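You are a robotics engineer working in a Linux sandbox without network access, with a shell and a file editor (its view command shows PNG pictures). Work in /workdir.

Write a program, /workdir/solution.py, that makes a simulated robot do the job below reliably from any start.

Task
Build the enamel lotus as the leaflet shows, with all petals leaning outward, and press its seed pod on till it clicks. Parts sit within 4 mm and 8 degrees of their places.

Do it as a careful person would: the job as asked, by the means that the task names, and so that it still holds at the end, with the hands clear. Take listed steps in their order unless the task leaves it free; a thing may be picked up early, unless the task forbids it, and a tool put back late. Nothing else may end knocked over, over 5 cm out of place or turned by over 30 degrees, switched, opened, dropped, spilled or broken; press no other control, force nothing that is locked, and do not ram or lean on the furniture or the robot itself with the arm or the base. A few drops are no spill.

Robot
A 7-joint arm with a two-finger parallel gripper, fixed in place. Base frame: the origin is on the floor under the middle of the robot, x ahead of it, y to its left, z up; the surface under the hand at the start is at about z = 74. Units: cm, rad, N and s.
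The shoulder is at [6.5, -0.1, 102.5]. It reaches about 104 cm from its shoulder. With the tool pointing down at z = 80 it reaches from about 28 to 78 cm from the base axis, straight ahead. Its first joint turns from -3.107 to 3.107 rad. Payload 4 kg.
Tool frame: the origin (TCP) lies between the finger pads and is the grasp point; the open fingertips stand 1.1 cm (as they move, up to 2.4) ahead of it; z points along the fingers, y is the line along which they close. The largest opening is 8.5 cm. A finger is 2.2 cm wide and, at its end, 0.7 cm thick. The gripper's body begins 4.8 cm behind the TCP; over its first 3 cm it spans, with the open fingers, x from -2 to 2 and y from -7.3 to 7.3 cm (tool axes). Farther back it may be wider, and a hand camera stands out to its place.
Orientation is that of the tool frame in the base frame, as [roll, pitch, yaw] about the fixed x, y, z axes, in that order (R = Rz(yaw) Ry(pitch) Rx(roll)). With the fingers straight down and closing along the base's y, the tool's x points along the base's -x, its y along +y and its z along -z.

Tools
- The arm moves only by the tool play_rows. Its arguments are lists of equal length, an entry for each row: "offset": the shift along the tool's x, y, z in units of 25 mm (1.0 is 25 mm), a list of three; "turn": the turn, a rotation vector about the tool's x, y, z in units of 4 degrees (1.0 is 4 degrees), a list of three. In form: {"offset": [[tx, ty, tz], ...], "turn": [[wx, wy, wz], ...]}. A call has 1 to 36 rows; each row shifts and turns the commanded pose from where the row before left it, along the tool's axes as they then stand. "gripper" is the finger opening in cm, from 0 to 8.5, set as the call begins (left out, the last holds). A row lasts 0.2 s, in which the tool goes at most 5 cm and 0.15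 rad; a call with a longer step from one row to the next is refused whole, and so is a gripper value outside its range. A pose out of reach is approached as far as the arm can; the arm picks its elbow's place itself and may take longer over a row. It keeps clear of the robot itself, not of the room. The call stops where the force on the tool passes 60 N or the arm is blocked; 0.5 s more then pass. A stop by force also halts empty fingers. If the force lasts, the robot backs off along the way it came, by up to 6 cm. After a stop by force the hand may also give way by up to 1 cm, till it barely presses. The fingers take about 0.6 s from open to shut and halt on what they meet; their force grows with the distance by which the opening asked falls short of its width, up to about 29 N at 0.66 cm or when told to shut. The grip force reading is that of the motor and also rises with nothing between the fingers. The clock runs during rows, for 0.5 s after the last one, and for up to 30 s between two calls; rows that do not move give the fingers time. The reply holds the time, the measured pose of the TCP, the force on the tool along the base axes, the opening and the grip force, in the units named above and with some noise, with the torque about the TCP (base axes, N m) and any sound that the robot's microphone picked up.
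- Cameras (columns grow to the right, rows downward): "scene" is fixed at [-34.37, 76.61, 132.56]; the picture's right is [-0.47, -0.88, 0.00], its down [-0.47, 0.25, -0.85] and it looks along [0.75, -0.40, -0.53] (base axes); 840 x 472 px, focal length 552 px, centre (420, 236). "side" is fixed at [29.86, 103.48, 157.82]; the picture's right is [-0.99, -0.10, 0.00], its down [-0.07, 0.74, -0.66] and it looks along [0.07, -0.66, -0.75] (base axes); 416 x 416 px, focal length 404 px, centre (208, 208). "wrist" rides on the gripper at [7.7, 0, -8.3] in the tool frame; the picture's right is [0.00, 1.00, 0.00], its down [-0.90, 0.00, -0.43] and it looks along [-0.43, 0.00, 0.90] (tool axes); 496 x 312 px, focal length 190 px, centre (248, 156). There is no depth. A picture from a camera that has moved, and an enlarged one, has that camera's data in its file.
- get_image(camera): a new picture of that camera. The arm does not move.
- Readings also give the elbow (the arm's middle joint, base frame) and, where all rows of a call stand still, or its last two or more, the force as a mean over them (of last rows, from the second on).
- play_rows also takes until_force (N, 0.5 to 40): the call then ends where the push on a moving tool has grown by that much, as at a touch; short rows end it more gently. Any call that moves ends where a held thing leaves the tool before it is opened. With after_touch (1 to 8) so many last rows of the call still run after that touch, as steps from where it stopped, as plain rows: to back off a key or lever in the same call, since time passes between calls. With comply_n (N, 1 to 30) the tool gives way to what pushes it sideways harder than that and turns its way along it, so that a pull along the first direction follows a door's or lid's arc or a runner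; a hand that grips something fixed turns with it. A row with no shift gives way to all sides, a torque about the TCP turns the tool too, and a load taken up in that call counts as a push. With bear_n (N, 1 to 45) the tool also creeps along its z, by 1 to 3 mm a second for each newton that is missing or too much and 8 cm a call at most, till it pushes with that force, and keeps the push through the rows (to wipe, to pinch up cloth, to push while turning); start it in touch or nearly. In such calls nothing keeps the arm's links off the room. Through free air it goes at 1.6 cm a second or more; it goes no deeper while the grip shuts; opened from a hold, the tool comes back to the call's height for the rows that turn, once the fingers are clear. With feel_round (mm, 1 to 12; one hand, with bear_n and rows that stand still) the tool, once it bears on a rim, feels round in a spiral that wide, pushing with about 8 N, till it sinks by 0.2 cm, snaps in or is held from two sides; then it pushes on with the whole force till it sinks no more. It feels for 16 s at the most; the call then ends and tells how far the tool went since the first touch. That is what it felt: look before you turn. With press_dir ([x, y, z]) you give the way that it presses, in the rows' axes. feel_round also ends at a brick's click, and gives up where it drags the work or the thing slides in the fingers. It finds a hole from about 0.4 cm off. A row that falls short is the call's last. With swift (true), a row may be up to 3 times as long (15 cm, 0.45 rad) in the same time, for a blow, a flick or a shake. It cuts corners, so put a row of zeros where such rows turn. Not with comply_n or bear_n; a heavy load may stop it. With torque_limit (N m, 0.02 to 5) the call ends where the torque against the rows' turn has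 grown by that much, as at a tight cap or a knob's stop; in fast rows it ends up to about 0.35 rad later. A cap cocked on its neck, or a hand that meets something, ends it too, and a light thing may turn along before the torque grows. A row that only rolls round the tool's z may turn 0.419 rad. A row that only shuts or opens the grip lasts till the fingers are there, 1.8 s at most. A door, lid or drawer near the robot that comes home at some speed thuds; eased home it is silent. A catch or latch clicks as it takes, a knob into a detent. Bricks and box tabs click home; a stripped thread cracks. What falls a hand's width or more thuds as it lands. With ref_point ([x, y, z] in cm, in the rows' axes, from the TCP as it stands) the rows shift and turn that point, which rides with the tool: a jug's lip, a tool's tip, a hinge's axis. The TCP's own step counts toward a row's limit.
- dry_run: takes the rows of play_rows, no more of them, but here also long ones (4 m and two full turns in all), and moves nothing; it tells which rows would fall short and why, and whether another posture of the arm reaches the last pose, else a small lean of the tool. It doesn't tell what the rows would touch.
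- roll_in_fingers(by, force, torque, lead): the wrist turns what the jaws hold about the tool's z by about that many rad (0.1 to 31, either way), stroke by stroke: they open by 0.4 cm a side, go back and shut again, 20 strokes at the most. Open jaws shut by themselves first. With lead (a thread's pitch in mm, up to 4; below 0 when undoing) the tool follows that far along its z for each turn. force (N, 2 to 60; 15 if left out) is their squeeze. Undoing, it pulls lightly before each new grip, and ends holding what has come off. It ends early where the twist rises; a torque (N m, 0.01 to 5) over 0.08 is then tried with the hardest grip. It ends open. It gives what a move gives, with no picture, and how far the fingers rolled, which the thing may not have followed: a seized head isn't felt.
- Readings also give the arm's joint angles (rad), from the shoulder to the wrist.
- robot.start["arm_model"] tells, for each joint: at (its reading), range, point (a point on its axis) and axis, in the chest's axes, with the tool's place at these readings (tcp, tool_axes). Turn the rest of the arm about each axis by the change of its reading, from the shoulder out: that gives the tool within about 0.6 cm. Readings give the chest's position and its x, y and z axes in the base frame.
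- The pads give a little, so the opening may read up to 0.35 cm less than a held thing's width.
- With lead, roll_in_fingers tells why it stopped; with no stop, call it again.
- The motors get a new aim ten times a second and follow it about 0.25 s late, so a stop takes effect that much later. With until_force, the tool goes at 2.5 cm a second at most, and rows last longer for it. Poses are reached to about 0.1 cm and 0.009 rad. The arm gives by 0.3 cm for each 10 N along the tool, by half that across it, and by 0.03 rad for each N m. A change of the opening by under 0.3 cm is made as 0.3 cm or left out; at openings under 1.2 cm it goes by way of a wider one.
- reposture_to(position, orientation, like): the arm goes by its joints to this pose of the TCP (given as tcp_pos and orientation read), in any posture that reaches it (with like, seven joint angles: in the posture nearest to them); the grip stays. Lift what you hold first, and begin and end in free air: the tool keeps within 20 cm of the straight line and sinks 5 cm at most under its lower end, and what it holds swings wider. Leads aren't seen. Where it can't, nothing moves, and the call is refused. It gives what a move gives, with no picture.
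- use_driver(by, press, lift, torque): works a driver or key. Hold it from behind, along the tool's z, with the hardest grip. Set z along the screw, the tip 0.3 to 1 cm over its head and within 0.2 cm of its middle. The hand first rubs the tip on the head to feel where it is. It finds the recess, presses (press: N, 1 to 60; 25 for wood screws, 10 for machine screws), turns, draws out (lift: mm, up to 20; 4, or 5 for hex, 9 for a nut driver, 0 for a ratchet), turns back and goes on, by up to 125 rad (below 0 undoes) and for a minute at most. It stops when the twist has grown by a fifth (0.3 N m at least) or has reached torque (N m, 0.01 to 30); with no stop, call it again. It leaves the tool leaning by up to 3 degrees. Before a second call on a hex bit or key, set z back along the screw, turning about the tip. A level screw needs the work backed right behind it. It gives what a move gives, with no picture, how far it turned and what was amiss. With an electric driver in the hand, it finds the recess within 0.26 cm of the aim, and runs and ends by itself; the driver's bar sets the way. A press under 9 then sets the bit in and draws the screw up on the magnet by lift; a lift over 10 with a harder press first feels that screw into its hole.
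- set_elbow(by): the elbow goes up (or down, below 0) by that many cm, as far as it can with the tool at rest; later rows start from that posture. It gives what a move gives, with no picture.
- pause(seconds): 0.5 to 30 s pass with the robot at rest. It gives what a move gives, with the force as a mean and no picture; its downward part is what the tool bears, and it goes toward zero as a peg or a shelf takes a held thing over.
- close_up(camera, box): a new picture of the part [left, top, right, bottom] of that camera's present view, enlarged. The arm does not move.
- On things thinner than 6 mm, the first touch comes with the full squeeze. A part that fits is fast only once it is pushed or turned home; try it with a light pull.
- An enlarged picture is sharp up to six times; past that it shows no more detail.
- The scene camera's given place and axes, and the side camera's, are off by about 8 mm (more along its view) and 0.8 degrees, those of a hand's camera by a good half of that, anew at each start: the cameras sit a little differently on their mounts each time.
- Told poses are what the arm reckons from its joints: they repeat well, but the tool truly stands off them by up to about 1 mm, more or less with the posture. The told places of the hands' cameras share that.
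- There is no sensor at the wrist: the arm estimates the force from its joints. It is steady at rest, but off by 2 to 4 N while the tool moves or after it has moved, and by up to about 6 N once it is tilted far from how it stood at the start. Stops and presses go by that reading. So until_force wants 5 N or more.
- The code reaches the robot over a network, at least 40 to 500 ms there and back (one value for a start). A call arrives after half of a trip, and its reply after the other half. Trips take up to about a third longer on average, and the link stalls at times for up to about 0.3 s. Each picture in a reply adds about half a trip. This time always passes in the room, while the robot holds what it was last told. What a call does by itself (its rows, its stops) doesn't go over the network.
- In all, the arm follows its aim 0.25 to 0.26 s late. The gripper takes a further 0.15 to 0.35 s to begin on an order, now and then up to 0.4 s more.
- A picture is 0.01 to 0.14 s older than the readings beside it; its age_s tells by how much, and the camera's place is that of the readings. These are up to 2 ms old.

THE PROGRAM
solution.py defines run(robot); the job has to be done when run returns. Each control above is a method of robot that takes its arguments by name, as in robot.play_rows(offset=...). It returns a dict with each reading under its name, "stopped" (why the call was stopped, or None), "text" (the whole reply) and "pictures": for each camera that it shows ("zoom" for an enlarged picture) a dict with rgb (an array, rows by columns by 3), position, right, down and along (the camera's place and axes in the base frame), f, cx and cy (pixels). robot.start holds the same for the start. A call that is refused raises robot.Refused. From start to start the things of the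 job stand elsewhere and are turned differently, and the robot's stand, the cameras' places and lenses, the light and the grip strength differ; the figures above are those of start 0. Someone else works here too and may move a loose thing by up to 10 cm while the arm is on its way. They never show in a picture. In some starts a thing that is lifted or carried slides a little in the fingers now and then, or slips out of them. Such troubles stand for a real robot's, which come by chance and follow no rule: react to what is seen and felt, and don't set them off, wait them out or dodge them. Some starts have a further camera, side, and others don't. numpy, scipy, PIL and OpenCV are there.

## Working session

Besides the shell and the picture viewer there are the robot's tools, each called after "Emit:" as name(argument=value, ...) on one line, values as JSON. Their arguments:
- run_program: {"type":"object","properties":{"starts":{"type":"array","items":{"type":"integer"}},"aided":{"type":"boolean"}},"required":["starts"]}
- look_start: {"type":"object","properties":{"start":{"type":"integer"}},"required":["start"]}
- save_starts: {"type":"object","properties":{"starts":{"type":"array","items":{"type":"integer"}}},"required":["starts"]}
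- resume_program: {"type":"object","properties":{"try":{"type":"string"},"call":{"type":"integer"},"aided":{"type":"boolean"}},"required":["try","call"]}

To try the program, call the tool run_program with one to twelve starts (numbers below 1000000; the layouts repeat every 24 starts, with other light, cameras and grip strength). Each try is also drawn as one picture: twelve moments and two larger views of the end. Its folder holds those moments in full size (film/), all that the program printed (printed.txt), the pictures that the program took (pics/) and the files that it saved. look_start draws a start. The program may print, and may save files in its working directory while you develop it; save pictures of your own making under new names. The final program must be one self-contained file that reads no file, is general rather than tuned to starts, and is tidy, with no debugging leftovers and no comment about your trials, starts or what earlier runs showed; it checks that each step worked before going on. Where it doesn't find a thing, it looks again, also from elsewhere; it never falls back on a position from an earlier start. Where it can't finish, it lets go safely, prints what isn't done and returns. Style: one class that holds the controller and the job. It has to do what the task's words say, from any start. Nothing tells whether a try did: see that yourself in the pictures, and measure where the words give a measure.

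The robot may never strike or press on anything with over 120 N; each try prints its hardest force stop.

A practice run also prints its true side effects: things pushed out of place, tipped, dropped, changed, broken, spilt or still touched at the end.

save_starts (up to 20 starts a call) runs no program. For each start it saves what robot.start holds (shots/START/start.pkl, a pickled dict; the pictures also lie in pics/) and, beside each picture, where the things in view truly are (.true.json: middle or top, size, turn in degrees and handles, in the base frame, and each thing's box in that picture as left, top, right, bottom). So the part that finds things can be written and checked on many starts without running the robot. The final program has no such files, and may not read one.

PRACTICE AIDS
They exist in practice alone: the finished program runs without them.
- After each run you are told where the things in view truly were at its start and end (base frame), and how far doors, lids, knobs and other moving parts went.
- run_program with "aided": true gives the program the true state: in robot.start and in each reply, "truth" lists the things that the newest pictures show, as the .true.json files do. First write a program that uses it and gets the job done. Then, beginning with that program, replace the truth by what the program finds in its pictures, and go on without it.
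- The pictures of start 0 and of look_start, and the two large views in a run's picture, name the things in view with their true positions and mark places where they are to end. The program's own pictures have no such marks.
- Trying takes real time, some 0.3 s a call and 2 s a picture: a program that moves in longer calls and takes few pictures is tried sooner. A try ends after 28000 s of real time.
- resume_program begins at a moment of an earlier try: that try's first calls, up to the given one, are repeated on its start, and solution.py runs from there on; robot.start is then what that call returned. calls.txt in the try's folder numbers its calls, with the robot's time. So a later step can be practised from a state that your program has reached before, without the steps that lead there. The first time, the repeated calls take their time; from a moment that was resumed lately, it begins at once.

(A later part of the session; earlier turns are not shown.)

```bash
cd /workdir && cat dev/p1.py dev/p3.py
```

```text
"""Builds the enamel lotus: five large petals, five small petals, then the seed pod.

All lengths are in cm. Poses are 4 x 4 matrices in the base frame unless said otherwise.
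"""
from functools import lru_cache
from itertools import product
from types import SimpleNamespace as Record

import cv2
import numpy as np
from scipy.interpolate import CubicSpline
from scipy.ndimage import gaussian_filter1d
from scipy.optimize import least_squares
from scipy.spatial import cKDTree
from scipy.spatial.transform import Rotation

rad = np.radians
UP = np.array([0.0, 0.0, 1.0])


# ---------------------------------------------------------------- geometry

def unit(v):
    v = np.asarray(v, float)
    return v / np.maximum(np.linalg.norm(v, axis=-1, keepdims=True), 1e-12)


def rot(vector):
    return cv2.Rodrigues(np.asarray(vector, float))[0]


def rot_vector(R):
    return Rotation.from_matrix(R).as_rotvec()


def pose(R=np.eye(3), p=(0, 0, 0)):
    T = np.eye(4)
    T[:3, :3], T[:3, 3] = R, p
    return T


def flat_pose(p, yaw):
    return pose(rot([0, 0, yaw]), p)


def inverse(T):
    return pose(T[:3, :3].T, -T[:3, :3].T @ T[:3, 3])


def apply(T, points):
    return np.asarray(points) @ T[:3, :3].T + T[:3, 3]


def shifted(T, by):
    return pose(T[:3, :3], T[:3, 3] + by)


def angle_between(a, b):
    return float(np.arccos(np.clip(unit(a) @ unit(b), -1, 1)))


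def turn_between(A, B):
    return float(np.linalg.norm(rot_vector(A[:3, :3].T @ B[:3, :3])))


def heading(v):
    return float(np.arctan2(v[1], v[0]))


def level(angle):
    return np.array([np.cos(angle), np.sin(angle), 0.0])


def grid(*axes):
    return np.stack(np.meshgrid(*axes, indexing="ij"), -1).reshape(-1, len(axes))


def box_points(low, high, step):
    return grid(*[np.linspace(a, b, int(np.ceil((b - a) / step)) + 1) for a, b in zip(low, high)])


# ---------------------------------------------------------------- the parts

# A petal's frame sits under its collar, z up the tab, x the way the blade leans. Its rim, middle
# zone and yellow heart are each given along the blade: (from, to, half widths, heights).
PETAL_SHAPES = {
    "large": dict(lean=46.4, borders=[
        (0.550, 6.917,
         [0.701, 1.211, 1.661, 2.049, 2.360, 2.568, 2.654, 2.599, 2.407, 2.078, 1.640, 1.085, 0.325],
         [-0.030, -0.055, -0.005, 0.090, 0.199, 0.291, 0.341, 0.338, 0.277, 0.182, 0.091, 0.041, 0.068]),
        (1.285, 5.070,
         [0.805, 1.043, 1.232, 1.333, 1.330, 1.216, 0.989, 0.644, 0.151],
         [-0.071, -0.075, -0.091, -0.116, -0.147, -0.180, -0.212, -0.240, -0.260]),
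        (0.600, 2.826,
         [0.470, 0.539, 0.660, 0.707, 0.641, 0.472, 0.189],
         [0.049, -0.023, -0.091, -0.155, -0.215, -0.272, -0.324]),
    ]),
    "small": dict(lean=22.7, borders=[
        (0.550, 6.585,
         [0.617, 0.967, 1.326, 1.632, 1.873, 2.041, 2.107, 2.066, 1.916, 1.653, 1.308, 0.876, 0.275],
         [-0.006, -0.066, -0.058, -0.005, 0.069, 0.140, 0.190, 0.215, 0.215, 0.204, 0.206, 0.242, 0.335]),
        (1.220, 4.866,
         [0.653, 0.845, 0.994, 1.073, 1.075, 0.985, 0.800, 0.523, 0.108],
         [-0.029, -0.047, -0.065, -0.079, -0.090, -0.095, -0.092, -0.081, -0.059]),
        (0.600, 2.682,
         [0.363, 0.401, 0.516, 0.561, 0.508, 0.385, 0.171],
         [0.071, 0.010, -0.046, -0.096, -0.140, -0.179, -0.212]),
    ]),
}
# The pod's frame sits under its ferrule, z toward the seeds. Its profile lists (z, radius).
POD_PROFILE = np.array([(0, 0), (0, 1.1), (1.28, 1.08), (2.65, 1.585), (4.26, 1.585), (4.42, 1.53),
                        (4.56, 1.2), (4.56, 0)])
SEEDS = 4.54 * UP + np.array([0 * UP] + [0.945 * level(a) for a in rad(np.arange(0, 360, 60))])
SEED_RADIUS = 0.245
# The tab and the collar, as rectangles (half x, half y, z) from below.
TAB_RINGS = ((0.13, 0.38, -1.42), (0.25, 0.5, -1.19), (0.25, 0.5, 0.0))
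COLLAR_RINGS = ((0.39, 0.67, 0.02), (0.39, 0.67, 0.39))
RIM_RADIUS, RIM_FOOT, BLADE_THICKNESS = 0.132, 0.88, 0.2
TAB_LENGTH = 1.4
TAB_END = -TAB_LENGTH * UP
TABLE_HEIGHT = 74.0
NAMES = {"large": "large petal", "small": "small petal", "pod": "seed pod"}
WANTED = {"large": 5, "small": 5, "pod": 1}
PLATE_HEIGHT, PLATE_RADIUS, PEG_HEIGHT = 7.8, 5.71, 1.3
SLOT_RING = {"large": (4.6, 0.0), "small": (2.7, rad(36))}
FELT_HEIGHT, RACK_HEIGHT, BOARD_HALF = 0.9, 2.5, 12.0
RACKS = [((-10.5, -9.65), (10.5, -7.35)), ((-10.5, 0.35), (2.0, 2.65))]
RACK_SLOTS = [(-8.6, -8.5), (0.0, -8.5), (8.6, -8.5), (-8.6, 1.5), (0.0, 1.5)]


def petal_model(lean, borders):
    """The painted borders of a petal, the points of its body and the place to hold it."""
    s, c = np.sin(rad(lean)), np.cos(rad(lean))
    blade = pose(np.array([[s, 0, -c], [0, 1, 0], [c, 0, s]]), [0.025, 0, 0.35])
    curves = []
    for (first, last, widths, heights), count in zip(borders, (44, 26, 14)):
        u = np.linspace(first, last, count)
        spline = CubicSpline(np.linspace(first, last, len(widths)), np.c_[widths, heights])
        curves.append(np.c_[u, spline(u)])

    def terms(p):
        u, v = p[:, 0], p[:, 1] ** 2
        return np.c_[u ** 0, u, u ** 2, u ** 3, v, v * u, v * u ** 2]

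    known = np.vstack(curves)
    surface = np.linalg.lstsq(terms(known), known[:, 2], rcond=None)[0]
    rows = []
    for zone, curve in enumerate(curves):
        for side in (1, -1):
            p = curve * [1, side, 1]
            along = unit(np.gradient(p, axis=0))
            slope = [(terms(p + d) - terms(p)) @ surface / 0.01 for d in 0.01 * np.eye(3)[:2]]
            out = side * unit(np.cross(np.c_[-slope[0], -slope[1], np.ones(len(p))], along))
            rows.append((p, along, out, side * np.cross(along, out), np.full(len(p), zone)))
    p, along, out, face, zone = (np.concatenate(column) for column in zip(*rows))
    rim = curves[0]
    inside = grid(np.arange(0.2, rim[-1, 0], 0.35), np.arange(-2.8, 2.81, 0.35), [0.0])
    inside = inside[np.abs(inside[:, 1]) < np.interp(inside[:, 0], rim[:, 0], rim[:, 1]) - 0.15]
    inside[:, 2] = terms(inside) @ surface - 0.08
    stem = np.vstack([box_points((-0.15, -0.4, -1.3), (0.15, 0.4, 0), 0.4),
                      box_points((-0.3, -0.58, 0.1), (0.3, 0.58, 0.32), 0.4)])
    widest = rim[rim[:, 1].argmax()]
    R = blade[:3, :3]
    return Record(
        points=apply(blade, p), along=along @ R.T, out=out @ R.T, face=face @ R.T, zone=zone,
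        body=np.vstack([apply(blade, p[zone == 0][::2]), apply(blade, inside), stem]),
        waist=apply(blade, widest * [1, 0, 1]), width=2 * widest[1], blade=blade,
        heart=apply(blade, [1.75, 0, -0.15]), middle=apply(blade, [3.4, 0, -0.25]))


def pod_model():
    rings = [(z, np.interp(z, *POD_PROFILE[1:-1].T)) for z in np.linspace(0, POD_PROFILE[-1, 0], 12)]
    body = [r * level(a) + z * UP for z, r in rings + [(4.56, 0.6)] for a in rad(np.arange(0, 360, 18))]
    return Record(body=np.array(body), waist=3.45 * UP, width=2 * POD_PROFILE[:, 1].max(), middle=2.6 * UP)


PETALS = {kind: petal_model(**shape) for kind, shape in PETAL_SHAPES.items()}
MODELS = {**PETALS, "pod": pod_model()}


def slot_poses(kind):
    """Where petals of this kind sit, in the frame of the stand's plate."""
    radius, first = SLOT_RING[kind]
    return [flat_pose(radius * level(a), a) for a in first + rad(72) * np.arange(5)]


# A petal leans out by its slot's play.
SAG = pose(rot([0, 0.055, 0]), [0.06, 0, 0.02])
# Where each part comes to rest on the plate, in the leaflet's order.
SEATS = {(kind, k): slot @ SAG for kind in PETALS for k, slot in enumerate(slot_poses(kind))}
SEATS["pod", 0] = pose()


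# ---------------------------------------------------------------- pictures

def make_view(picture, mount=np.eye(4), hand=None):
    """A picture with its camera's pose; `mount` corrects the told place."""
    axes = Rotation.from_matrix(np.array([picture[k] for k in ("right", "down", "along")]).T).as_matrix()
    told = pose(axes, picture["position"])
    return Record(rgb=np.asarray(picture["rgb"], np.float32), f=picture["f"], hand=hand,
                  centre=np.array([picture["cx"], picture["cy"]]) - 0.5, told=told, camera=told @ mount,
                  tool=told @ inverse(WRIST_CAMERA))


def remounted(view, mount):
    return Record(**{**vars(view), "camera": view.told @ mount, "hand": None})


def from_tool(view):
    """The same view with its camera's pose given in the tool frame."""
    return Record(**{**vars(view), "camera": inverse(view.tool) @ view.camera, "tool": np.eye(4)})


def project(view, points):
    local = apply(inverse(view.camera), points)
    return local[..., :2] / np.maximum(local[..., 2:], 0.5) * view.f + view.centre


def on_level(view, pixel, height):
    """The point at this height that shows at this pixel."""
    ray = view.camera[:3, :3] @ np.r_[(pixel - view.centre) / view.f, 1]
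    return view.camera[:3, 3] + ray * (height - view.camera[2, 3]) / min(ray[2], -1e-3)


def in_frame(view, points):
    pixels = project(view, points)
    ahead = (points - view.camera[:3, 3]) @ view.camera[:3, 2] > 2
    return ahead & (pixels > 2).all(-1) & (pixels < np.array(view.rgb.shape[1::-1]) - 3).all(-1)


def in_sight(view, points, others=()):
    """Which points are in the picture and hidden neither by the hand nor by the points `others`."""
    eye = view.camera[:3, 3]
    seen = in_frame(view, points)
    if view.hand:
        back = inverse(view.tool)
        seen[seen] = ~behind_fingers(view.hand, apply(back, eye), apply(back, points[seen]))
    if len(others) and seen.any():
        distance = np.linalg.norm(points[seen] - eye, axis=1)
        near = cKDTree(unit(others - eye)).query(unit(points[seen] - eye), 8,
                                                 distance_upper_bound=0.27 / distance.mean())[1]
        seen[seen] = np.r_[np.linalg.norm(others - eye, axis=1), np.inf][near].min(1) > distance - 0.35
    return seen


def sample(view, image, points):
    """An image's values where the points (rows by columns by 3) show; 0 outside the picture."""
    spots = np.where(in_frame(view, points)[..., None], project(view, points), -9).astype(np.float32)
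    return cv2.remap(image.astype(np.float32), spots[..., 0], spots[..., 1], cv2.INTER_LINEAR)


def level_cells(centre, half, step):
    """A square grid of points on the level of `centre`."""
    steps = np.arange(-round(half / step), round(half / step) + 1) * step
    return grid(steps, steps, [0.0]).reshape(len(steps), len(steps), 3) + centre


def is_green(rgb):
    return (rgb[..., 1] > 1.22 * rgb[..., 0] + 4) & (rgb[..., 1] > 1.12 * rgb[..., 2] + 4)


def green_discs(views, centre, half):
    """Places on the level of `centre` where the views show a green disc like the plate, best first."""
    cells = level_cells(centre, half, 0.5)
    radius = np.linalg.norm(level_cells(np.zeros(3), PLATE_RADIUS + 2.5, 0.5), axis=2)
    inside, outside = radius < PLATE_RADIUS, (radius > PLATE_RADIUS + 0.8) & (radius < PLATE_RADIUS + 2.5)
    kernel = inside / inside.sum() - outside / outside.sum()
    score = sum(cv2.filter2D(sample(view, is_green(view.rgb), cells), -1, kernel) for view in views)
    found = []
    while len(found) < 3 and score.max() > 0.2:
        found.append(cells[np.unravel_index(score.argmax(), score.shape)])
        score[np.linalg.norm(cells - found[-1], axis=2) < 10] = 0
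    return found


def match_slots(view, centre):
    """The plate's pose, near `centre`, that best puts its slots on dark spots."""
    scale = view.f / np.linalg.norm(centre - view.camera[:3, 3])
    bright = view.rgb[..., 1]
    dark = cv2.GaussianBlur(bright, (0, 0), 0.6 * scale) - cv2.GaussianBlur(bright, (0, 0), 0.2 * scale)
    slots = np.array([T[:3, 3] for kind in PETALS for T in slot_poses(kind)])
    places = level_cells(centre, 2.4, 0.2).reshape(-1, 1, 3)
    best = []
    for yaw in rad(np.arange(0, 72, 2.0)):
        score = np.minimum(sample(view, dark, places + slots @ rot([0, 0, yaw]).T), 25).sum(1)
        best.append((score.max(), flat_pose(places[score.argmax(), 0], yaw)))
    return max(best, key=lambda pair: pair[0])[1]


# ---------------------------------------------------------------- fitting outlines to pictures
#
# An outline is a function of the eye's place (in the part's frame) that gives the visible edge
# points, their directions along and out, and the colour change expected on the way out
# (zeros where any change will do).

ZONE_COLOURS = np.array([[0, 1, -1], [-1, 1, 0], [0.5, -1, 0.5]])
POD_COLOURS = np.array([-0.5, -0.3, 1.0])
SEED_COLOURS = np.array([1.0, 0.3, -0.5])
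BRIGHTER = np.full(3, 0.5)
COARSE = (0.8, 0.6, 0.5, 0.4, 0.3, 0.2, 0.15)
FINE = (0.3, 0.2, 0.15, 0.1, 0.08, 0.08)
CLOSE = (0.35, 0.3, 0.25, 0.2, 0.15, 0.12, 0.1, 0.1, 0.08, 0.08)
ANYHOW = (1, 1, 1, 1, 1, 1)
UPRIGHT = (0, 0, 1, 1, 1, 1)
ON_TABLE = (0, 0, 1, 1, 1, 0)
SHIFTING = (0, 0, 0, 1, 1, 0)
SLIDING = (0, 0, 0, 1, 1, 1)
PIVOTING = (0, 1, 0, 1, 1, 1)


def petal_outline(kind):
    m = PETALS[kind]

    def outline(eye):
        sight = unit(eye - m.points)
        facing = (sight * m.face).sum(1)
        side = np.sign(np.median(facing))
        face = side * m.face
        swing = np.maximum(RIM_FOOT, np.arctan2((sight * m.out).sum(1), side * facing))[:, None]
        on_rim = RIM_RADIUS * (np.sin(swing) * face - np.cos(swing) * m.out)
        points = m.points + np.where(m.zone[:, None] == 0, on_rim, (side < 0) * BLADE_THICKNESS * face)
        seen = side * facing > 0.3
        return points[seen], m.along[seen], m.out[seen], ZONE_COLOURS[m.zone[seen]]
    return outline


def stem_edges():
    """Points along the edges of a petal's tab and collar, their ways, and the normals of the faces that meet there."""
    rows = []
    for rings in (TAB_RINGS, COLLAR_RINGS):
        corners = np.array([[(x, y, z), (-x, y, z), (-x, -y, z), (x, -y, z)] for x, y, z in rings])
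        sides = unit(np.cross(np.roll(corners, -1, axis=1)[:-1] - corners[:-1], np.diff(corners, axis=0)))
        faces = np.concatenate([[[-UP] * 4], sides, [[UP] * 4]])
        edges = [(corners[j, k], corners[j, (k + 1) % 4], faces[j, k], faces[j + 1, k])
                 for j in range(len(rings) - (rings is TAB_RINGS)) for k in range(4)]
        edges += [(corners[j, k], corners[j + 1, k], sides[j, k - 1], sides[j, k])
                  for j in range(len(sides)) for k in range(4)]
        for a, b, first, second in edges:
            length = np.linalg.norm(b - a)
            rows += [(a + t * unit(b - a), unit(b - a), first, second)
                     for t in np.arange(0.1, length - 0.09, 0.04 if rings is TAB_RINGS else 0.1)]
    return [np.array(column) for column in zip(*rows)]


def stem_outline(kind):
    """A petal's outline together with the silhouette of its tab and collar, whose colours are unknown."""
    m, blade_outline = PETALS[kind], petal_outline(kind)
    points, along, first, second = stem_edges()
    rim = apply(inverse(m.blade), m.points[(m.zone == 0) & (m.points[:, 1] > 0)])

    def outline(eye):
        sight = unit(eye - points)
        seen = (sight * first).sum(1) * (sight * second).sum(1) < 0
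        rays = points[seen] + np.arange(0.1, 7, 0.1)[:, None, None] * sight[seen]
        u, v, w = np.moveaxis(apply(inverse(m.blade), rays), 2, 0)
        hidden = (u > 0.15) & (np.abs(w) < 0.25) & (np.abs(v) < np.interp(u, rim[:, 0], rim[:, 1], right=0) + 0.2)
        hidden |= (points[seen, 2] < -0.01) & (np.abs(rays - 0.2 * UP) < [0.48, 0.75, 0.27]).all(2)
        seen[seen] = ~hidden.any(0)
        stem = points[seen], along[seen], unit(first + second)[seen], np.zeros((seen.sum(), 3))
        return [np.vstack(pair) for pair in zip(blade_outline(eye), stem)]
    return outline


def pod_outline(eye):
    z, r = POD_PROFILE.T
    dz, dr = unit(np.diff(POD_PROFILE, axis=0)).T
    rows = []
    for face in (1, 2, 3):
        cosine = (r[face] + dr[face] / dz[face] * (eye[2] - z[face])) / max(np.hypot(*eye[:2]), 1e-6)
        for side in (1, -1) if abs(cosine) < 0.97 else ():
            radial = level(heading(eye) + side * np.arccos(cosine))
            ends = [r[k] * radial + z[k] * UP for k in (face, face + 1)]
            rows += [(p, unit(ends[1] - ends[0]), dz[face] * radial - dr[face] * UP, POD_COLOURS)
                     for p in np.linspace(*ends, 10)[1:-1]]
    radial = np.array([level(angle) for angle in heading(eye) + rad(np.arange(5, 360, 10))])
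    for ring in range(1, len(z) - 1):
        points = r[ring] * radial + z[ring] * UP
        normals = [dz[face] * radial - dr[face] * UP for face in (ring - 1, ring)]
        below, above = ((normal * unit(eye - points)).sum(1) for normal in normals)
        out = unit(np.abs(above)[:, None] * normals[0] + np.abs(below)[:, None] * normals[1])
        for k in np.flatnonzero(np.minimum(below, above) > 0.3 if ring == 2 else below * above < 0):
            edge = (UP, ZONE_COLOURS[0]) if ring == 2 else (out[k], POD_COLOURS)
            rows.append((points[k], [-radial[k, 1], radial[k, 0], 0], *edge))
    if unit(eye - SEEDS[0])[2] > 0.35:
        rows += [(seed + SEED_RADIUS * way, np.cross(UP, way), way, SEED_COLOURS)
                 for seed in SEEDS for way in radial[::4]]
    columns = [np.array(column) for column in zip(*rows)]
    rays = columns[0] + np.arange(0.4, 5, 0.3)[:, None, None] * unit(eye - columns[0])
    hidden = np.hypot(rays[..., 0], rays[..., 1]) < np.interp(rays[..., 2], z[1:-1], r[1:-1], 0, 0) - 0.04
    return [column[~hidden.any(0)] for column in columns]


def slot_edges(slots):
    rows = []
    for slot in slots:
        for axis, half, spread in ((0, 0.265, np.linspace(-0.38, 0.38, 5)), (1, 0.52, (-0.13, 0, 0.13))):
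            for sign in (1, -1):
                out, along = sign * slot[:3, axis], slot[:3, 1 - axis]
                rows += [(slot[:3, 3] + half * out + t * along, along, out, BRIGHTER) for t in spread]
    return rows


def fixed_outline(rows):
    columns = [np.array(column) for column in zip(*rows)]
    return lambda eye: columns


OUTLINES = {"large": petal_outline("large"), "small": petal_outline("small"), "pod": pod_outline}
STEM_OUTLINES = {kind: stem_outline(kind) for kind in PETALS}
SLOT_OUTLINE = fixed_outline(slot_edges([np.eye(4)]))
STAND_OUTLINE = fixed_outline(slot_edges(slot_poses("large") + slot_poses("small")))


def plate_outline(filled):
    """The plate's free slots, and its rim where the wall under it doesn't show."""
    slots = slot_edges([T for kind in PETALS for k, T in enumerate(slot_poses(kind)) if (kind, k) not in filled])

    def outline(eye):
        rim = [(PLATE_RADIUS * level(a), level(a + np.pi / 2), level(a), np.array([1.0, -1.0, 0.0]))
               for a in rad(np.arange(0, 360, 4)) if level(a) @ eye < PLATE_RADIUS + 1]
        return [np.array(column) for column in zip(*slots, *rim)]
    return outline


def points_in_sight(view, T, outline, others):
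    return int(in_sight(view, apply(T, outline(apply(inverse(T), view.camera[:3, 3]))[0]), others).sum())


def find_edges(view, T, outline, reach, others=()):
    """Searches across each outline point, `reach` cm either way, for its colour change."""
    points, along, out, colours = outline(apply(inverse(T), view.camera[:3, 3]))
    world = apply(T, points)
    seen = in_sight(view, world, others)
    if seen.sum() < 8:
        return None
    points, world, along, out, colours = (a[seen] for a in (points, world, along, out, colours))
    pixels = project(view, world)
    normals = unit((project(view, world + 0.01 * along @ T[:3, :3].T) - pixels)[:, ::-1] * [1, -1])
    normals *= np.sign(((project(view, world + 0.01 * out @ T[:3, :3].T) - pixels) * normals).sum(1))[:, None]
    scale = view.f / ((world - view.camera[:3, 3]) @ view.camera[:3, 2]).mean()
    span = max(2.0, reach * scale)
    step = max(0.5, span / 16)
    steps = np.arange(-np.ceil(span / step) - 4, np.ceil(span / step) + 5) * step
    spots = (pixels[:, None] + normals[:, None] * steps[:, None]).astype(np.float32)
    samples = cv2.remap(view.rgb, spots[..., 0], spots[..., 1], cv2.INTER_LINEAR, borderMode=cv2.BORDER_REPLICATE)
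    change = gaussian_filter1d(samples, 1.8, axis=1, order=1)[:, 4:-4]
    change = np.where(colours.any(1)[:, None], (change * colours[:, None]).sum(2), 1.5 * np.linalg.norm(change, axis=2))
    steps = steps[4:-4]
    best = (change * (1 - 0.4 * (steps / span) ** 2)).argmax(1).clip(1, len(steps) - 2)
    before, peak, after = (change[np.arange(len(best)), best + k] for k in (-1, 0, 1))
    found = (peak > max(1.2, 0.2 * np.percentile(peak, 70))) & (peak > 0.97 * np.maximum(before, after))
    miss = steps[best] + step * np.clip(0.5 * (before - after) / np.minimum(before - 2 * peak + after, -1e-6), -1, 1)
    return Record(points=points, world=world, normals=normals, miss=miss, found=found, scale=scale,
                  pixels=pixels + normals * miss[:, None])


def fit_outline(views, T, outline, reaches, free=ANYHOW, others=()):
    """Moves a pose till its outline lies on the edges in the views.

    `free` marks the turns about and the shifts along the base axes that may change. Returns the
    pose and the share of the outline in sight that agrees with the pictures.
    """
    free = np.array(free, bool)
    share = 0.0
    for reach in reaches:
        edges = [(view, find_edges(view, T, outline, reach, others)) for view in views]
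        edges = [(view, e) for view, e in edges if e]
        if sum(e.found.sum() for _, e in edges) < 12:
            return T, 0.0
        pivot = np.vstack([e.world for _, e in edges]).mean(0)
        slopes, misses, limits = [], [], []
        for view, e in edges:
            local = apply(inverse(view.camera), e.world)
            pull = np.c_[e.normals, -(e.normals * local[:, :2]).sum(1) / local[:, 2]] * view.f / local[:, 2:]
            pull = pull @ view.camera[:3, :3].T / e.scale
            slopes.append(np.c_[np.cross(e.world - pivot, pull), pull][e.found][:, free])
            misses.append(e.miss[e.found] / e.scale)
            limits.append(np.full(e.found.sum(), max(0.04, 0.9 / e.scale)))
        slopes, misses, limits = np.vstack(slopes), np.concatenate(misses), np.concatenate(limits)
        damping = np.diag(np.array([8, 8, 8, 0.6, 0.6, 0.6])[free] * reach ** 2)
        move = np.zeros(free.sum())
        for width in (1.0, 0.5, 0.3, 0.2):
            weights = 1 / (1 + ((misses - slopes @ move) / (width * reach)) ** 2) ** 2
            move = np.linalg.solve(slopes.T * weights @ slopes + damping, slopes.T * weights @ misses)
        share = (np.abs(misses - slopes @ move) < limits).sum() / sum(len(e.found) for _, e in edges)
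        twist = np.zeros(6)
        twist[free] = move
        R = rot(twist[:3])
        T = pose(R, pivot + twist[3:] - R @ pivot) @ T
    return T, float(share)


def fingers_outline(opening):
    """The pads' rounded ends as the wrist camera sees them, in the tool frame, with the jaws wide open."""
    X, Y, Z = np.eye(3)
    rows = []
    for s in (1, -1):
        for t in np.linspace(0, 1, 8):
            rows.append(([1.1, s * (opening / 2 + 0.2 + 0.4 * t), 0.65], Y, Z, np.array([1, 0.3, -0.8])))
            rows.append(([1.3 * t - 0.7, s * opening / 2, 1.0], X, -s * Y, BRIGHTER))
    return fixed_outline(rows)


def solve_mount(sightings, opening):
    """The correction of the wrist camera's mount, and the plate's pose, from (view, plate) pairs.

    The slots have to agree from view to view, and the fingertips have to show where they are.
    """
    first = sightings[0][1]
    slots, fingers = [], []
    for view, plate in sightings:
        plate = plate @ flat_pose((0, 0, 0), rad(72) * round(heading(plate[:3, :3].T @ first[:3, 0]) / rad(72)))
        slots.append((view, find_edges(view, plate, STAND_OUTLINE, 0.1)))

    def unpack(x):
        return pose(rot(x[:3]), x[3:6]), flat_pose(first[:3, 3] + x[6:9], heading(first[:, 0]) + x[9])

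    def misses(x):
        mount, plate = unpack(x)
        rows = [x[:3] * 8, x[3:6] * 0.1]
        for view, e, T in [(view, e, plate) for view, e in slots] + [(view, e, view.tool) for view, e in fingers]:
            pixels = project(remounted(view, mount), apply(T, e.points))
            rows.append(((pixels - e.pixels) * e.normals).sum(1)[e.found] / e.scale)
        return np.concatenate(rows)

    x = np.zeros(10)
    for reach in (0.4, 0.15, None):
        result = least_squares(misses, x, loss="soft_l1", f_scale=0.04)
        x = result.x
        if reach:
            views = [remounted(view, unpack(x)[0]) for view, _ in sightings]
            fingers = [(view, find_edges(view, view.tool, fingers_outline(opening), reach)) for view in views]
            fingers = [(view, e) for view, e in fingers if e]
    return (*unpack(x), float(np.median(np.abs(result.fun))))
```

```bash
cd /workdir && cat dev/c1.py dev/dbg.py
```

```text
# ---------------------------------------------------------------- the controller and the job

class LotusBuilder:
    """Finds the stand and the parts, and builds the lotus. A setback is raised as RuntimeError."""

    def __init__(self, robot):
        self.robot = robot
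        self.chain = arm_chain(robot.start)
        self.reading = robot.start
        self.aim = tool_pose(robot.start)
        self.settled = True
        self.random = np.random.default_rng(1)
        self.mount = np.eye(4)
        self.table = TABLE_HEIGHT
        self.plate = self.leaflet = self.top = self.held = None
        self.boards, self.parts, self.failed_grasps, self.drags = [], [], [], []
        self.flower, self.flower_in_doubt, self.clicked = set(), False, False

    # ------------------------------------------------------------ moving

    @property
    def tool(self):
        return tool_pose(self.reading)

    @property
    def hand(self):
        opening = float(np.clip(round(self.reading["grip_width"], 1), 0, WIDE_OPEN))
        return hand_boxes(opening, opening)

    @property
    def down(self):
        """Straight down, in the tool's axes."""
        return (-self.aim[2, :3]).tolist()

    @property
    def heard_click(self):
        return any(sound in str(self.reading.get("heard")) for sound in ("snap", "click"))

    def play(self, offsets, turns, **options):
        self.reading = self.robot.play_rows(offset=offsets, turn=turns, **options)
        self.settled = False

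    def move(self, target, step=3.0, **options):
        """Goes straight to a pose. Tells whether it got there without a stop."""
        start = self.aim
        turn, shift = rot_vector(start[:3, :3].T @ target[:3, :3]), target[:3, 3] - start[:3, 3]
        count = int(np.clip(np.ceil(max(np.linalg.norm(shift) / step, np.linalg.norm(turn) / 0.1)), 1, 36))
        offsets = [((start[:3, :3] @ rot(turn * k / count)).T @ shift / count / 2.5).tolist() for k in range(count)]
        self.play(offsets, [(turn / count / rad(4)).tolist()] * count, **options)
        arrived = (not self.reading["stopped"] and np.linalg.norm(self.tool[:3, 3] - target[:3, 3]) < 0.7
                   and turn_between(self.tool, target) < 0.05)
        self.aim = target if arrived else self.tool
        return arrived

    def stay(self, rows, **options):
        self.play([[0, 0, 0]] * rows, [[0, 0, 0]] * rows, **options)

    def grip(self, opening):
        self.stay(5, gripper=float(opening))
        return self.reading["grip_width"]

    def rest(self):
        """Lets the arm come to rest, and takes its pose for the commanded one where the two have parted."""
        if not self.settled:
            self.reading = self.robot.pause(seconds=0.6)
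            self.settled = True
            if np.linalg.norm(self.tool[:3, 3] - self.aim[:3, 3]) > 0.1 or turn_between(self.tool, self.aim) > 0.012:
                self.aim = self.tool

    def extent(self, T):
        """Points round the hand and what it holds."""
        held = [apply(self.held.grip, MODELS[self.held.kind].body[::6])] if self.held else []
        return apply(T, np.vstack([self.hand.corners, *held]))

    def headroom(self, T):
        """How far the hand, and what it holds, stays above all that may stand on the table."""
        points = self.extent(T)
        roof = np.full(len(points), self.table + 10.0)
        if self.plate is not None:
            roof[self.from_stand(points) < 17] = self.table + 15.5
        return (points[:, 2] - roof).min()

    def clearance(self, T):
        return min(self.headroom(T), self.room_clearance(self.extent(T)) - 2)

    def from_edge(self, points):
        """How far inside the table's near edge and ends each point lies."""
        x, y, _ = apply(inverse(self.top.frame), points).T
        return np.min([y, x - self.top.ends[0], self.top.ends[1] - x], axis=0)

    def room_clearance(self, points):
        """How far the points stay from the leaflet and from the walls round the table."""
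        if self.top is None:
            return np.inf
        along = apply(inverse(self.top.frame), points)[:, 0]
        return min(leaflet_distance(self.leaflet, points).min() - 1.0,
                   along.min() - self.top.ends[0], self.top.ends[1] - along.max())

    def raised(self, T, rise):
        """A pose higher up, and nearer the robot where the arm would not reach that."""
        wrist = T[:3, 3] + rise * UP - WRIST_BACK * T[:3, 2] - self.chain.shoulder
        return shifted(T, rise * UP - max(0, np.linalg.norm(wrist) - 70) * 1.1 * level(heading(wrist)))

    def lifted(self, T):
        """The pose raised till the arm can travel from it."""
        for _ in range(8):
            missing = 1.0 - self.headroom(T)
            if missing < 0.05:
                break
            T = self.raised(T, min(missing, 3))
        return T

    def hub(self, q):
        """A posture over the table's near side, facing the same way as `q`."""
        return np.array([q[0], 0.35, 0, 1.45, 0, 1.3, np.clip(q[4] + q[6], -2.6, 2.6)])

    def low_route(self, here, there):
        """Postures from one to another that keep the hand low, on an arc round the arm's foot."""
        ends = [forward(self.chain, q)[0][:3, 3] - self.chain.shoulder for q in (here, there)]
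        count = int(np.abs(there - here).max() / 0.9) + 3
        arc = np.linspace(*[(heading(p), np.hypot(*p[:2]), p[2]) for p in ends], count)
        route = []
        for q, (bearing, out, height) in zip(np.linspace(here, there, count)[1:-1], arc[1:-1]):
            place = self.chain.shoulder + out * level(bearing) + (height + 1.5) * UP
            exact = solve_arm(self.chain, self.lifted(pose(forward(self.chain, q)[0][:3, :3], place)), q)
            route.append(q if exact is None else exact)
        return route + [there]

    def route(self, here, there):
        """The postures on a way that is clear of everything and carries a part low over the table."""
        best = None
        for route in ([there], self.low_route(here, there), [self.hub((here + there) / 2), there],
                      [self.hub(here), self.hub(there), there]):
            steps = [forward(self.chain, q)[0] for a, b in zip([here] + route, route)
                     for q in np.linspace(a, b, int(np.abs(b - a).max() / 0.08) + 2)[1:]]
            fault = 10 * max(0, -0.5 - min(map(self.clearance, steps)))
            if self.held:
                places = np.array(steps)[:, :3, 3]
                inside = self.from_edge(places)
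                fault += max(0, min(8, inside[0] - 1, inside[-1] - 1) - inside.min())
                fault += 0.3 * max(0, places[:, 2].max() - places[[0, -1], 2].max() - 6)
            if best is None or fault < best.fault:
                best = Record(route=route, fault=fault)
            if fault == 0:
                break
        return best.route

    def travel(self, target, posture):
        """Goes by the joints, clear of everything, to a pose in free air."""
        if self.headroom(self.aim) < 0.5:
            self.move(self.lifted(self.aim))
        exact = solve_arm(self.chain, target, posture)
        posture = posture if exact is None else exact
        for q in self.route(np.array(self.reading["joint angles"]), posture)[:-1]:
            self.reposture(forward(self.chain, q)[0], q)
        self.reposture(target, posture)

    def reposture(self, target, posture, splits=2):
        """One move by the joints. If refused it is halved, and at last left to the arm's own choice."""
        like = {"like": [float(angle) for angle in posture]} if splits >= 0 else {}
        try:
            self.reading = self.robot.reposture_to(
                position=target[:3, 3].tolist(),
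                orientation=Rotation.from_matrix(target[:3, :3]).as_euler("xyz").tolist(), **like)
        except self.robot.Refused as refusal:
            if splits < 0:
                raise RuntimeError(f"no way to a pose: {refusal}") from None
            if splits > 0:
                halfway = (np.array(self.reading["joint angles"]) + posture) / 2
                self.reposture(forward(self.chain, halfway)[0], halfway, splits - 1)
            self.reposture(target, posture, splits - 1)
        self.settled = False
        if self.reading["stopped"] or np.linalg.norm(self.tool[:3, 3] - target[:3, 3]) > 1.0:
            self.aim = self.tool
            raise RuntimeError("the arm was stopped on its way")
        self.aim = target

    # ------------------------------------------------------------ looking

    def look(self, point=None, half=None):
        """A wrist picture: the whole view, or enlarged to `half` cm above and below a point."""
        self.rest()
        if point is None:
            picture = self.robot.get_image(camera="wrist")["pictures"]["wrist"]
        else:
            lens = self.robot.start["pictures"]["wrist"]
            size = np.array(lens["rgb"].shape[1::-1])
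            local = apply(inverse(self.tool @ WRIST_CAMERA @ self.mount), point)
            depth = max(local[2], 2.0)
            reach = size / 2 * np.clip(2 * lens["f"] * half / depth / size[1], 1 / 6, 0.95)
            middle = np.clip(lens["f"] * local[:2] / depth + [lens["cx"], lens["cy"]], reach, size - reach)
            box = np.r_[middle - reach, middle + reach].round().astype(int).tolist()
            picture = self.robot.close_up(camera="wrist", box=box)["pictures"]["zoom"]
        return make_view(picture, self.mount, self.hand)

    def stand_off(self, target, distance, side, slant, spin, above=0.28):
        """Takes the camera to look at a point, as nearly as it can in the way asked. Tells whether it could.

        `side` and `spin` count from the heading toward the robot.
        """
        toward = heading(self.chain.shoulder - target)
        changes = grid(*[0.15 * np.arange(-4, 5)] * 2, [0.0, 0.25, 0.5])
        for change in changes[np.argsort(np.linalg.norm(changes, axis=1), kind="stable")]:
            lean = slant * level(toward + side) + change[0] * level(toward) + change[1] * level(toward + np.pi / 2)
            T = looking_pose(target, distance, heading(lean), np.linalg.norm(lean),
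                             toward + spin * (1 - 2 * change[2]), above)
            posture = posture_along(self.chain, [T]) if self.clearance(T) > -0.5 else None
            if posture is not None:
                self.travel(T, posture)
                return True
        return False

    # ------------------------------------------------------------ finding the stand

    def sight_plate(self, centre):
        """Looks closely at the plate near `centre`; gives the view and the plate's pose, or None."""
        view = self.look(centre, 10)
        plate, share = fit_outline([view], match_slots(view, centre), STAND_OUTLINE, FINE[:3] * 2 + FINE, UPRIGHT)
        return (view, plate) if share > 0.5 else None

    def find_stand(self):
        middle = np.r_[self.chain.shoulder[:2] + [45, 0], self.table + PLATE_HEIGHT]
        views = [make_view(picture) for picture in self.robot.start["pictures"].values()]
        for bearing in (0, 0.7, -0.7, 1.4, -1.4, None):
            for centre in green_discs(views, middle, 80):
                if self.stand_off(centre, 34, 0, 0.1, 0):
                    for disc in green_discs([self.look()], centre, 16)[:1]:
                        sighting = self.sight_plate(disc)
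                        if sighting:
                            self.plate = sighting[1]
                            return
            if bearing is not None:
                self.stand_off(np.r_[self.chain.shoulder[:2], self.table] + 52 * level(bearing), 48, 0, 0.2, 0)
                views = [self.look()]
        raise RuntimeError("the stand was not found")

    def calibrate(self):
        """Learns the wrist camera's mount, and the table's height, from the stand's slots."""
        for _ in range(3):
            self.find_stand()
            sightings = []
            for distance, side, slant, spin in ((23, 0, 0.3, 0), (23, -1.2, 0.1, -1.3), (40, -1.2, 0.2, -1.6),
                                                (23, 0.6, 0.45, -2.5), (23, 3.1, 0.2, 0), (23, -0.6, 0.45, 2.5),
                                                (40, 1.2, 0.2, 1.6), (23, 1.2, 0.1, 1.3)):
                if self.stand_off(self.plate[:3, 3], distance, side, slant, spin, above=0.05):
                    sightings.append(self.sight_plate(self.plate[:3, 3]))
            sightings = [sighting for sighting in sightings if sighting]
            if len(sightings) >= 5:
                mount, plate, miss = solve_mount(sightings, self.reading["grip_width"])
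                if miss < 0.06:
                    self.mount, self.plate, self.table = mount, plate, plate[2, 3] - PLATE_HEIGHT
                    return
        raise RuntimeError("the wrist camera could not be calibrated on the stand")

    # ------------------------------------------------------------ finding the rest

    def survey_room(self):
        """Finds the table's edges, the leaflet and the two boards. Gives the views that it took."""
        foot = np.r_[self.chain.shoulder[:2], self.table]
        stand = self.plate[:3, 3] - PLATE_HEIGHT * UP
        views = []
        for spread in (0.55, 0.9, 0.3):
            for bearing, reach, distance, slant, above in ((spread, 68, 54, 0.22, 0.2), (0, 68, 54, 0.22, 0.2),
                                                           (0, 85, 60, 0.6, 0.1), (-spread, 68, 54, 0.22, 0.2)):
                if self.stand_off(foot + reach * level(heading(stand - foot) + bearing), distance, 0, slant, 0, above):
                    views.append(self.look())
            top = find_table(views, stand)
            along, inward, yaw = top.frame[:3, 0], top.frame[:3, 1], heading(top.frame[:, 0])
            leaflet, likeness = find_leaflet(views, stand + 35 * inward, yaw)
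            boards = [fit_outline(views, find_board(views, stand + side * 30 * along + 5 * inward, 22, yaw)[0],
                                  BOARD_OUTLINE, (1.2, 1.0) + COARSE[:5], ON_TABLE) for side in (-1, 1)]
            if likeness > 0.5 and min(share for _, share in boards) > 0.5:
                self.top, self.leaflet, self.boards = top, leaflet, [T for T, _ in boards]
                return views
        raise RuntimeError("the boards and the leaflet were not all found")

    def views_round(self, centre, half):
        """Views of a place from three sides, enlarged to `half` cm round it."""
        return [self.look(centre, half) for side, spin in ((-1.9, -1.2), (0, 0), (1.9, 1.2))
                if self.stand_off(centre, 19 + half, side, 0.4, spin)]


import pickle, time, traceback, warnings
warnings.filterwarnings("ignore", "Gimbal")
np.set_printoptions(precision=2, suppress=True, linewidth=200)
def ds(T): return f"{T[:3,3]} {Rotation.from_matrix(T[:3,:3]).as_euler('xyz',degrees=True).round(1)}"
class Stop(Exception): pass
class Dbg(LotusBuilder):
    tag = ''; limit = 9999; maxset = 14
    def __init__(self, robot):
        self.log = []; self.lines = []; self.short = []; self.states = []; self.t0 = time.time(); self.nset = 0
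        super().__init__(robot)
    def note(self, *a): self.lines.append(f"{self.reading['time_s']:.0f} v{len(self.log)-1} " + ' '.join(str(x) for x in a))
    def look(self, point=None, half=None):
        v = super().look(point, half)
        self.log.append(dict(tag=self.tag, rgb=v.rgb.astype('u1'), f=v.f, centre=v.centre, told=v.told, mount=self.mount, gain=1, grip=self.reading['grip_width'], t=self.reading['time_s'], truth=self.reading.get('truth'), fits=[]))
        return v
    def play(self, offsets, turns, **o):
        super().play(offsets, turns, **o); r = self.reading
        snd = [l for l in r['text'].split('\n') if any(w in l.lower() for w in ('sound', 'click', 'thud', 'heard', 'since'))]
        if r['stopped'] or snd or 'bear_n' in o or o.get('gripper') == 0 or o.get('until_force', 99) < 10:
            self.note('  play', {k: v for k, v in o.items() if k != 'press_dir'}, 'stop:', str(r['stopped'])[:75], 'F', r['contact_force'], 'w', r['grip_width'], 'z', r['tcp_pos'][2], *snd)
    def move(self, target, step=3.0, **o):
        ok = super().move(target, step, **o); d = self.tool[:3, 3] - target[:3, 3]
        if not self.reading['stopped'] and (np.linalg.norm(d) > .2 or not ok): self.note('  OFF', ok, d, '%.3f' % turn_between(self.tool, target), np.array(self.reading['joint angles']), [l for l in self.reading['text'].split('\n') if 'short' in l])
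        return ok
    def route(self, here, there):
        r = super().route(here, there)
        if self.held:
            S = [forward(self.chain, q)[0] for a, b in zip([here] + r, r) for q in np.linspace(a, b, 12)]; P = np.array(S)[:, :3, 3]
            self.note('  route', len(r), 'edge %.0f' % self.from_edge(P).min(), 'top %.0f' % P[:, 2].max(), 'clear %.1f' % min(map(self.clearance, S)))
        return r
    def reposture(self, *a, **k):
        try: super().reposture(*a, **k)
        except RuntimeError: self.note('  reposture', self.reading['stopped'], self.reading['tcp_pos']); raise
    def tagged(name):
        def f(self, *a, **k):
            old, self.tag = self.tag, name
            if name in ('fetch', 'deliver', 'inspect_flower'):
                self.states.append(dict(v=len(self.log), name=name, held=self.held and Record(**{**vars(self.held), 'views': []}), **{k: pickle.loads(pickle.dumps(getattr(self, k))) for k in ('parts', 'flower', 'plate', 'boards', 'failed_grasps', 'drags')}))
                if len(self.states) > self.limit or self.nset > self.maxset: raise Stop()
            if name in ('insert', 'set_down', 'press_on'): self.short.append(self.held.kind[0] + a[0].on[0].upper() + 'c' * int(self.held.shut < 2)); self.note(name, self.held.kind, a[0].on, a[0].key, ds(a[0].pose), 'tilt %d' % np.degrees(angle_between(self.tool[:3, 2], -UP)))
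            if name in ('drag', 'put_away', 'follow_stand'): self.nset += .5; self.short.append(name.upper()); self.note(name, *([a[0].spot, a[0].way] if a else []))
            try:
                r = getattr(LotusBuilder, name)(self, *a, **k)
                if name in ('examine', 'inspect_flower'): self.note(name, *a, ' '.join('%s%.2f' % (p.kind[0], getattr(p, 'share', 0)) for p in self.parts), 'flower', len(self.flower)); self.short.append(name[0])
                return r
            except RuntimeError as e:
                if name in ('fetch', 'deliver', 'recover', 'inspect_flower'): self.note('SETBACK', e); self.short.append('!'); self.nset += 1
                raise
            finally: self.tag = old
        return f
    for _n in ('calibrate', 'survey_room', 'examine', 'fetch', 'deliver', 'insert', 'set_down', 'press_on', 'inspect_flower', 'drag', 'put_away', 'follow_stand', 'recover'):
        locals()[_n] = tagged(_n)
    def plan(self, parts, near=None):
        p = super().plan(parts, near)
        if p:
            g = p.grasp; m = MODELS[g.part.kind]
            self.note('plan' if near is None else ' replan', g.part.kind, middle(g.part), '->', p.goal.on, 'shut', g.shut, 'worth %.2f %.2f' % (g.worth, p.worth), 'tilt %d' % np.degrees(angle_between(g.tool[:3, 2], -UP)), 'grip', ds(g.grip))
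        else: self.note('plan NONE'); self.short.append('0')
        return p
    def renew(self, view, part):
        old = part.pose; ok = super().renew(view, part); self.log[-1]['fits'].append((part.kind, part.pose))
        self.note(' renew', ok, middle(part) - apply(old, MODELS[part.kind].middle), '%.1f' % np.degrees(turn_between(old, part.pose)))
        if not ok: self.short.append('?')
        return ok
    def sight_held(self, view):
        old = self.held.grip; super().sight_held(view); h = self.held; T = view.tool @ h.grip; self.log[-1]['fits'].append((h.kind, T))
        self.note('  held n%d %.2f' % (len(h.views), fit_part([view], h.kind, view.tool @ h.rough, (), FINE[-1:]).share), 'tab moved', apply(h.grip, TAB_END) - apply(old, TAB_END), 'turn', np.degrees(rot_vector(h.grip[:3, :3] @ old[:3, :3].T)).round(1), 'vs rough', apply(h.grip, TAB_END) - apply(h.rough, TAB_END), 'err', h.error)
    def sight_goal(self, goal):
        old = goal.pose; super().sight_goal(goal); self.note('  goal', (inverse(old) @ goal.pose)[:2, 3], '%.1f' % np.degrees(turn_between(old, goal.pose)))
    def line_up(self, goal, h):
        old = goal.pose; super().line_up(goal, h); self.log[-1]['goal'] = goal.pose; self.note('  slot', (inverse(old) @ goal.pose)[:2, 3])
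    def push_tab(self, goal, depth, aside, force):
        r = (self.tool @ self.held.grip) if depth < 1 else None
        if depth < 1: self.rest(); r = (apply(inverse(goal.pose) @ self.tool @ self.held.grip, TAB_END) - aside @ goal.pose[:3, :3])[:2]
        d = super().push_tab(goal, depth, aside, force); self.note('  push', round(depth, 2), 'res', r, 'reached %.2f' % d); self.log[-1]['goal'] = goal.pose; self.log[-1]['fits'].append((self.held.kind, self.tool @ self.held.grip))
        if d < depth - .33: self.short[-1] += 'x'
        return d
    def find_seated(self, views, key, play=0.35):
        ok = super().find_seated(views, key, play)
        if key in self.flower or ok:
            seat = self.plate @ SEATS[key]; fit = ok or fit_part(views, key[0], seat, body_points(self.parts + self.seated_parts(but=key)), COARSE[2:] + FINE[2:])
            l = f"{key} {bool(ok)} {fit.share:.2f} {ds(inverse(seat) @ fit.pose)}"
            if not any(l in x for x in self.lines[-12:]): self.note('  seated', l)
        return ok
    def dump(self, **more):
        open('notes.txt', 'w').write('\n'.join(self.lines) + '\n')
        pickle.dump(dict(views=self.log, states=self.states, mount=self.mount, plate=self.plate, boards=self.boards, top=self.top, leaflet=self.leaflet,
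                         start={k: v for k, v in self.robot.start.items() if k != 'pictures'}, **more), open('log.pkl', 'wb'))
def run(robot):
    b = Dbg(robot)
    try: b.build()
    except Stop: print('STOP')
    except Exception: print(traceback.format_exc()[-500:])
    else: b.finish()
    print(' '.join(b.short), 'flower', len(b.flower), 'real', round(time.time() - b.t0)); b.dump()
```

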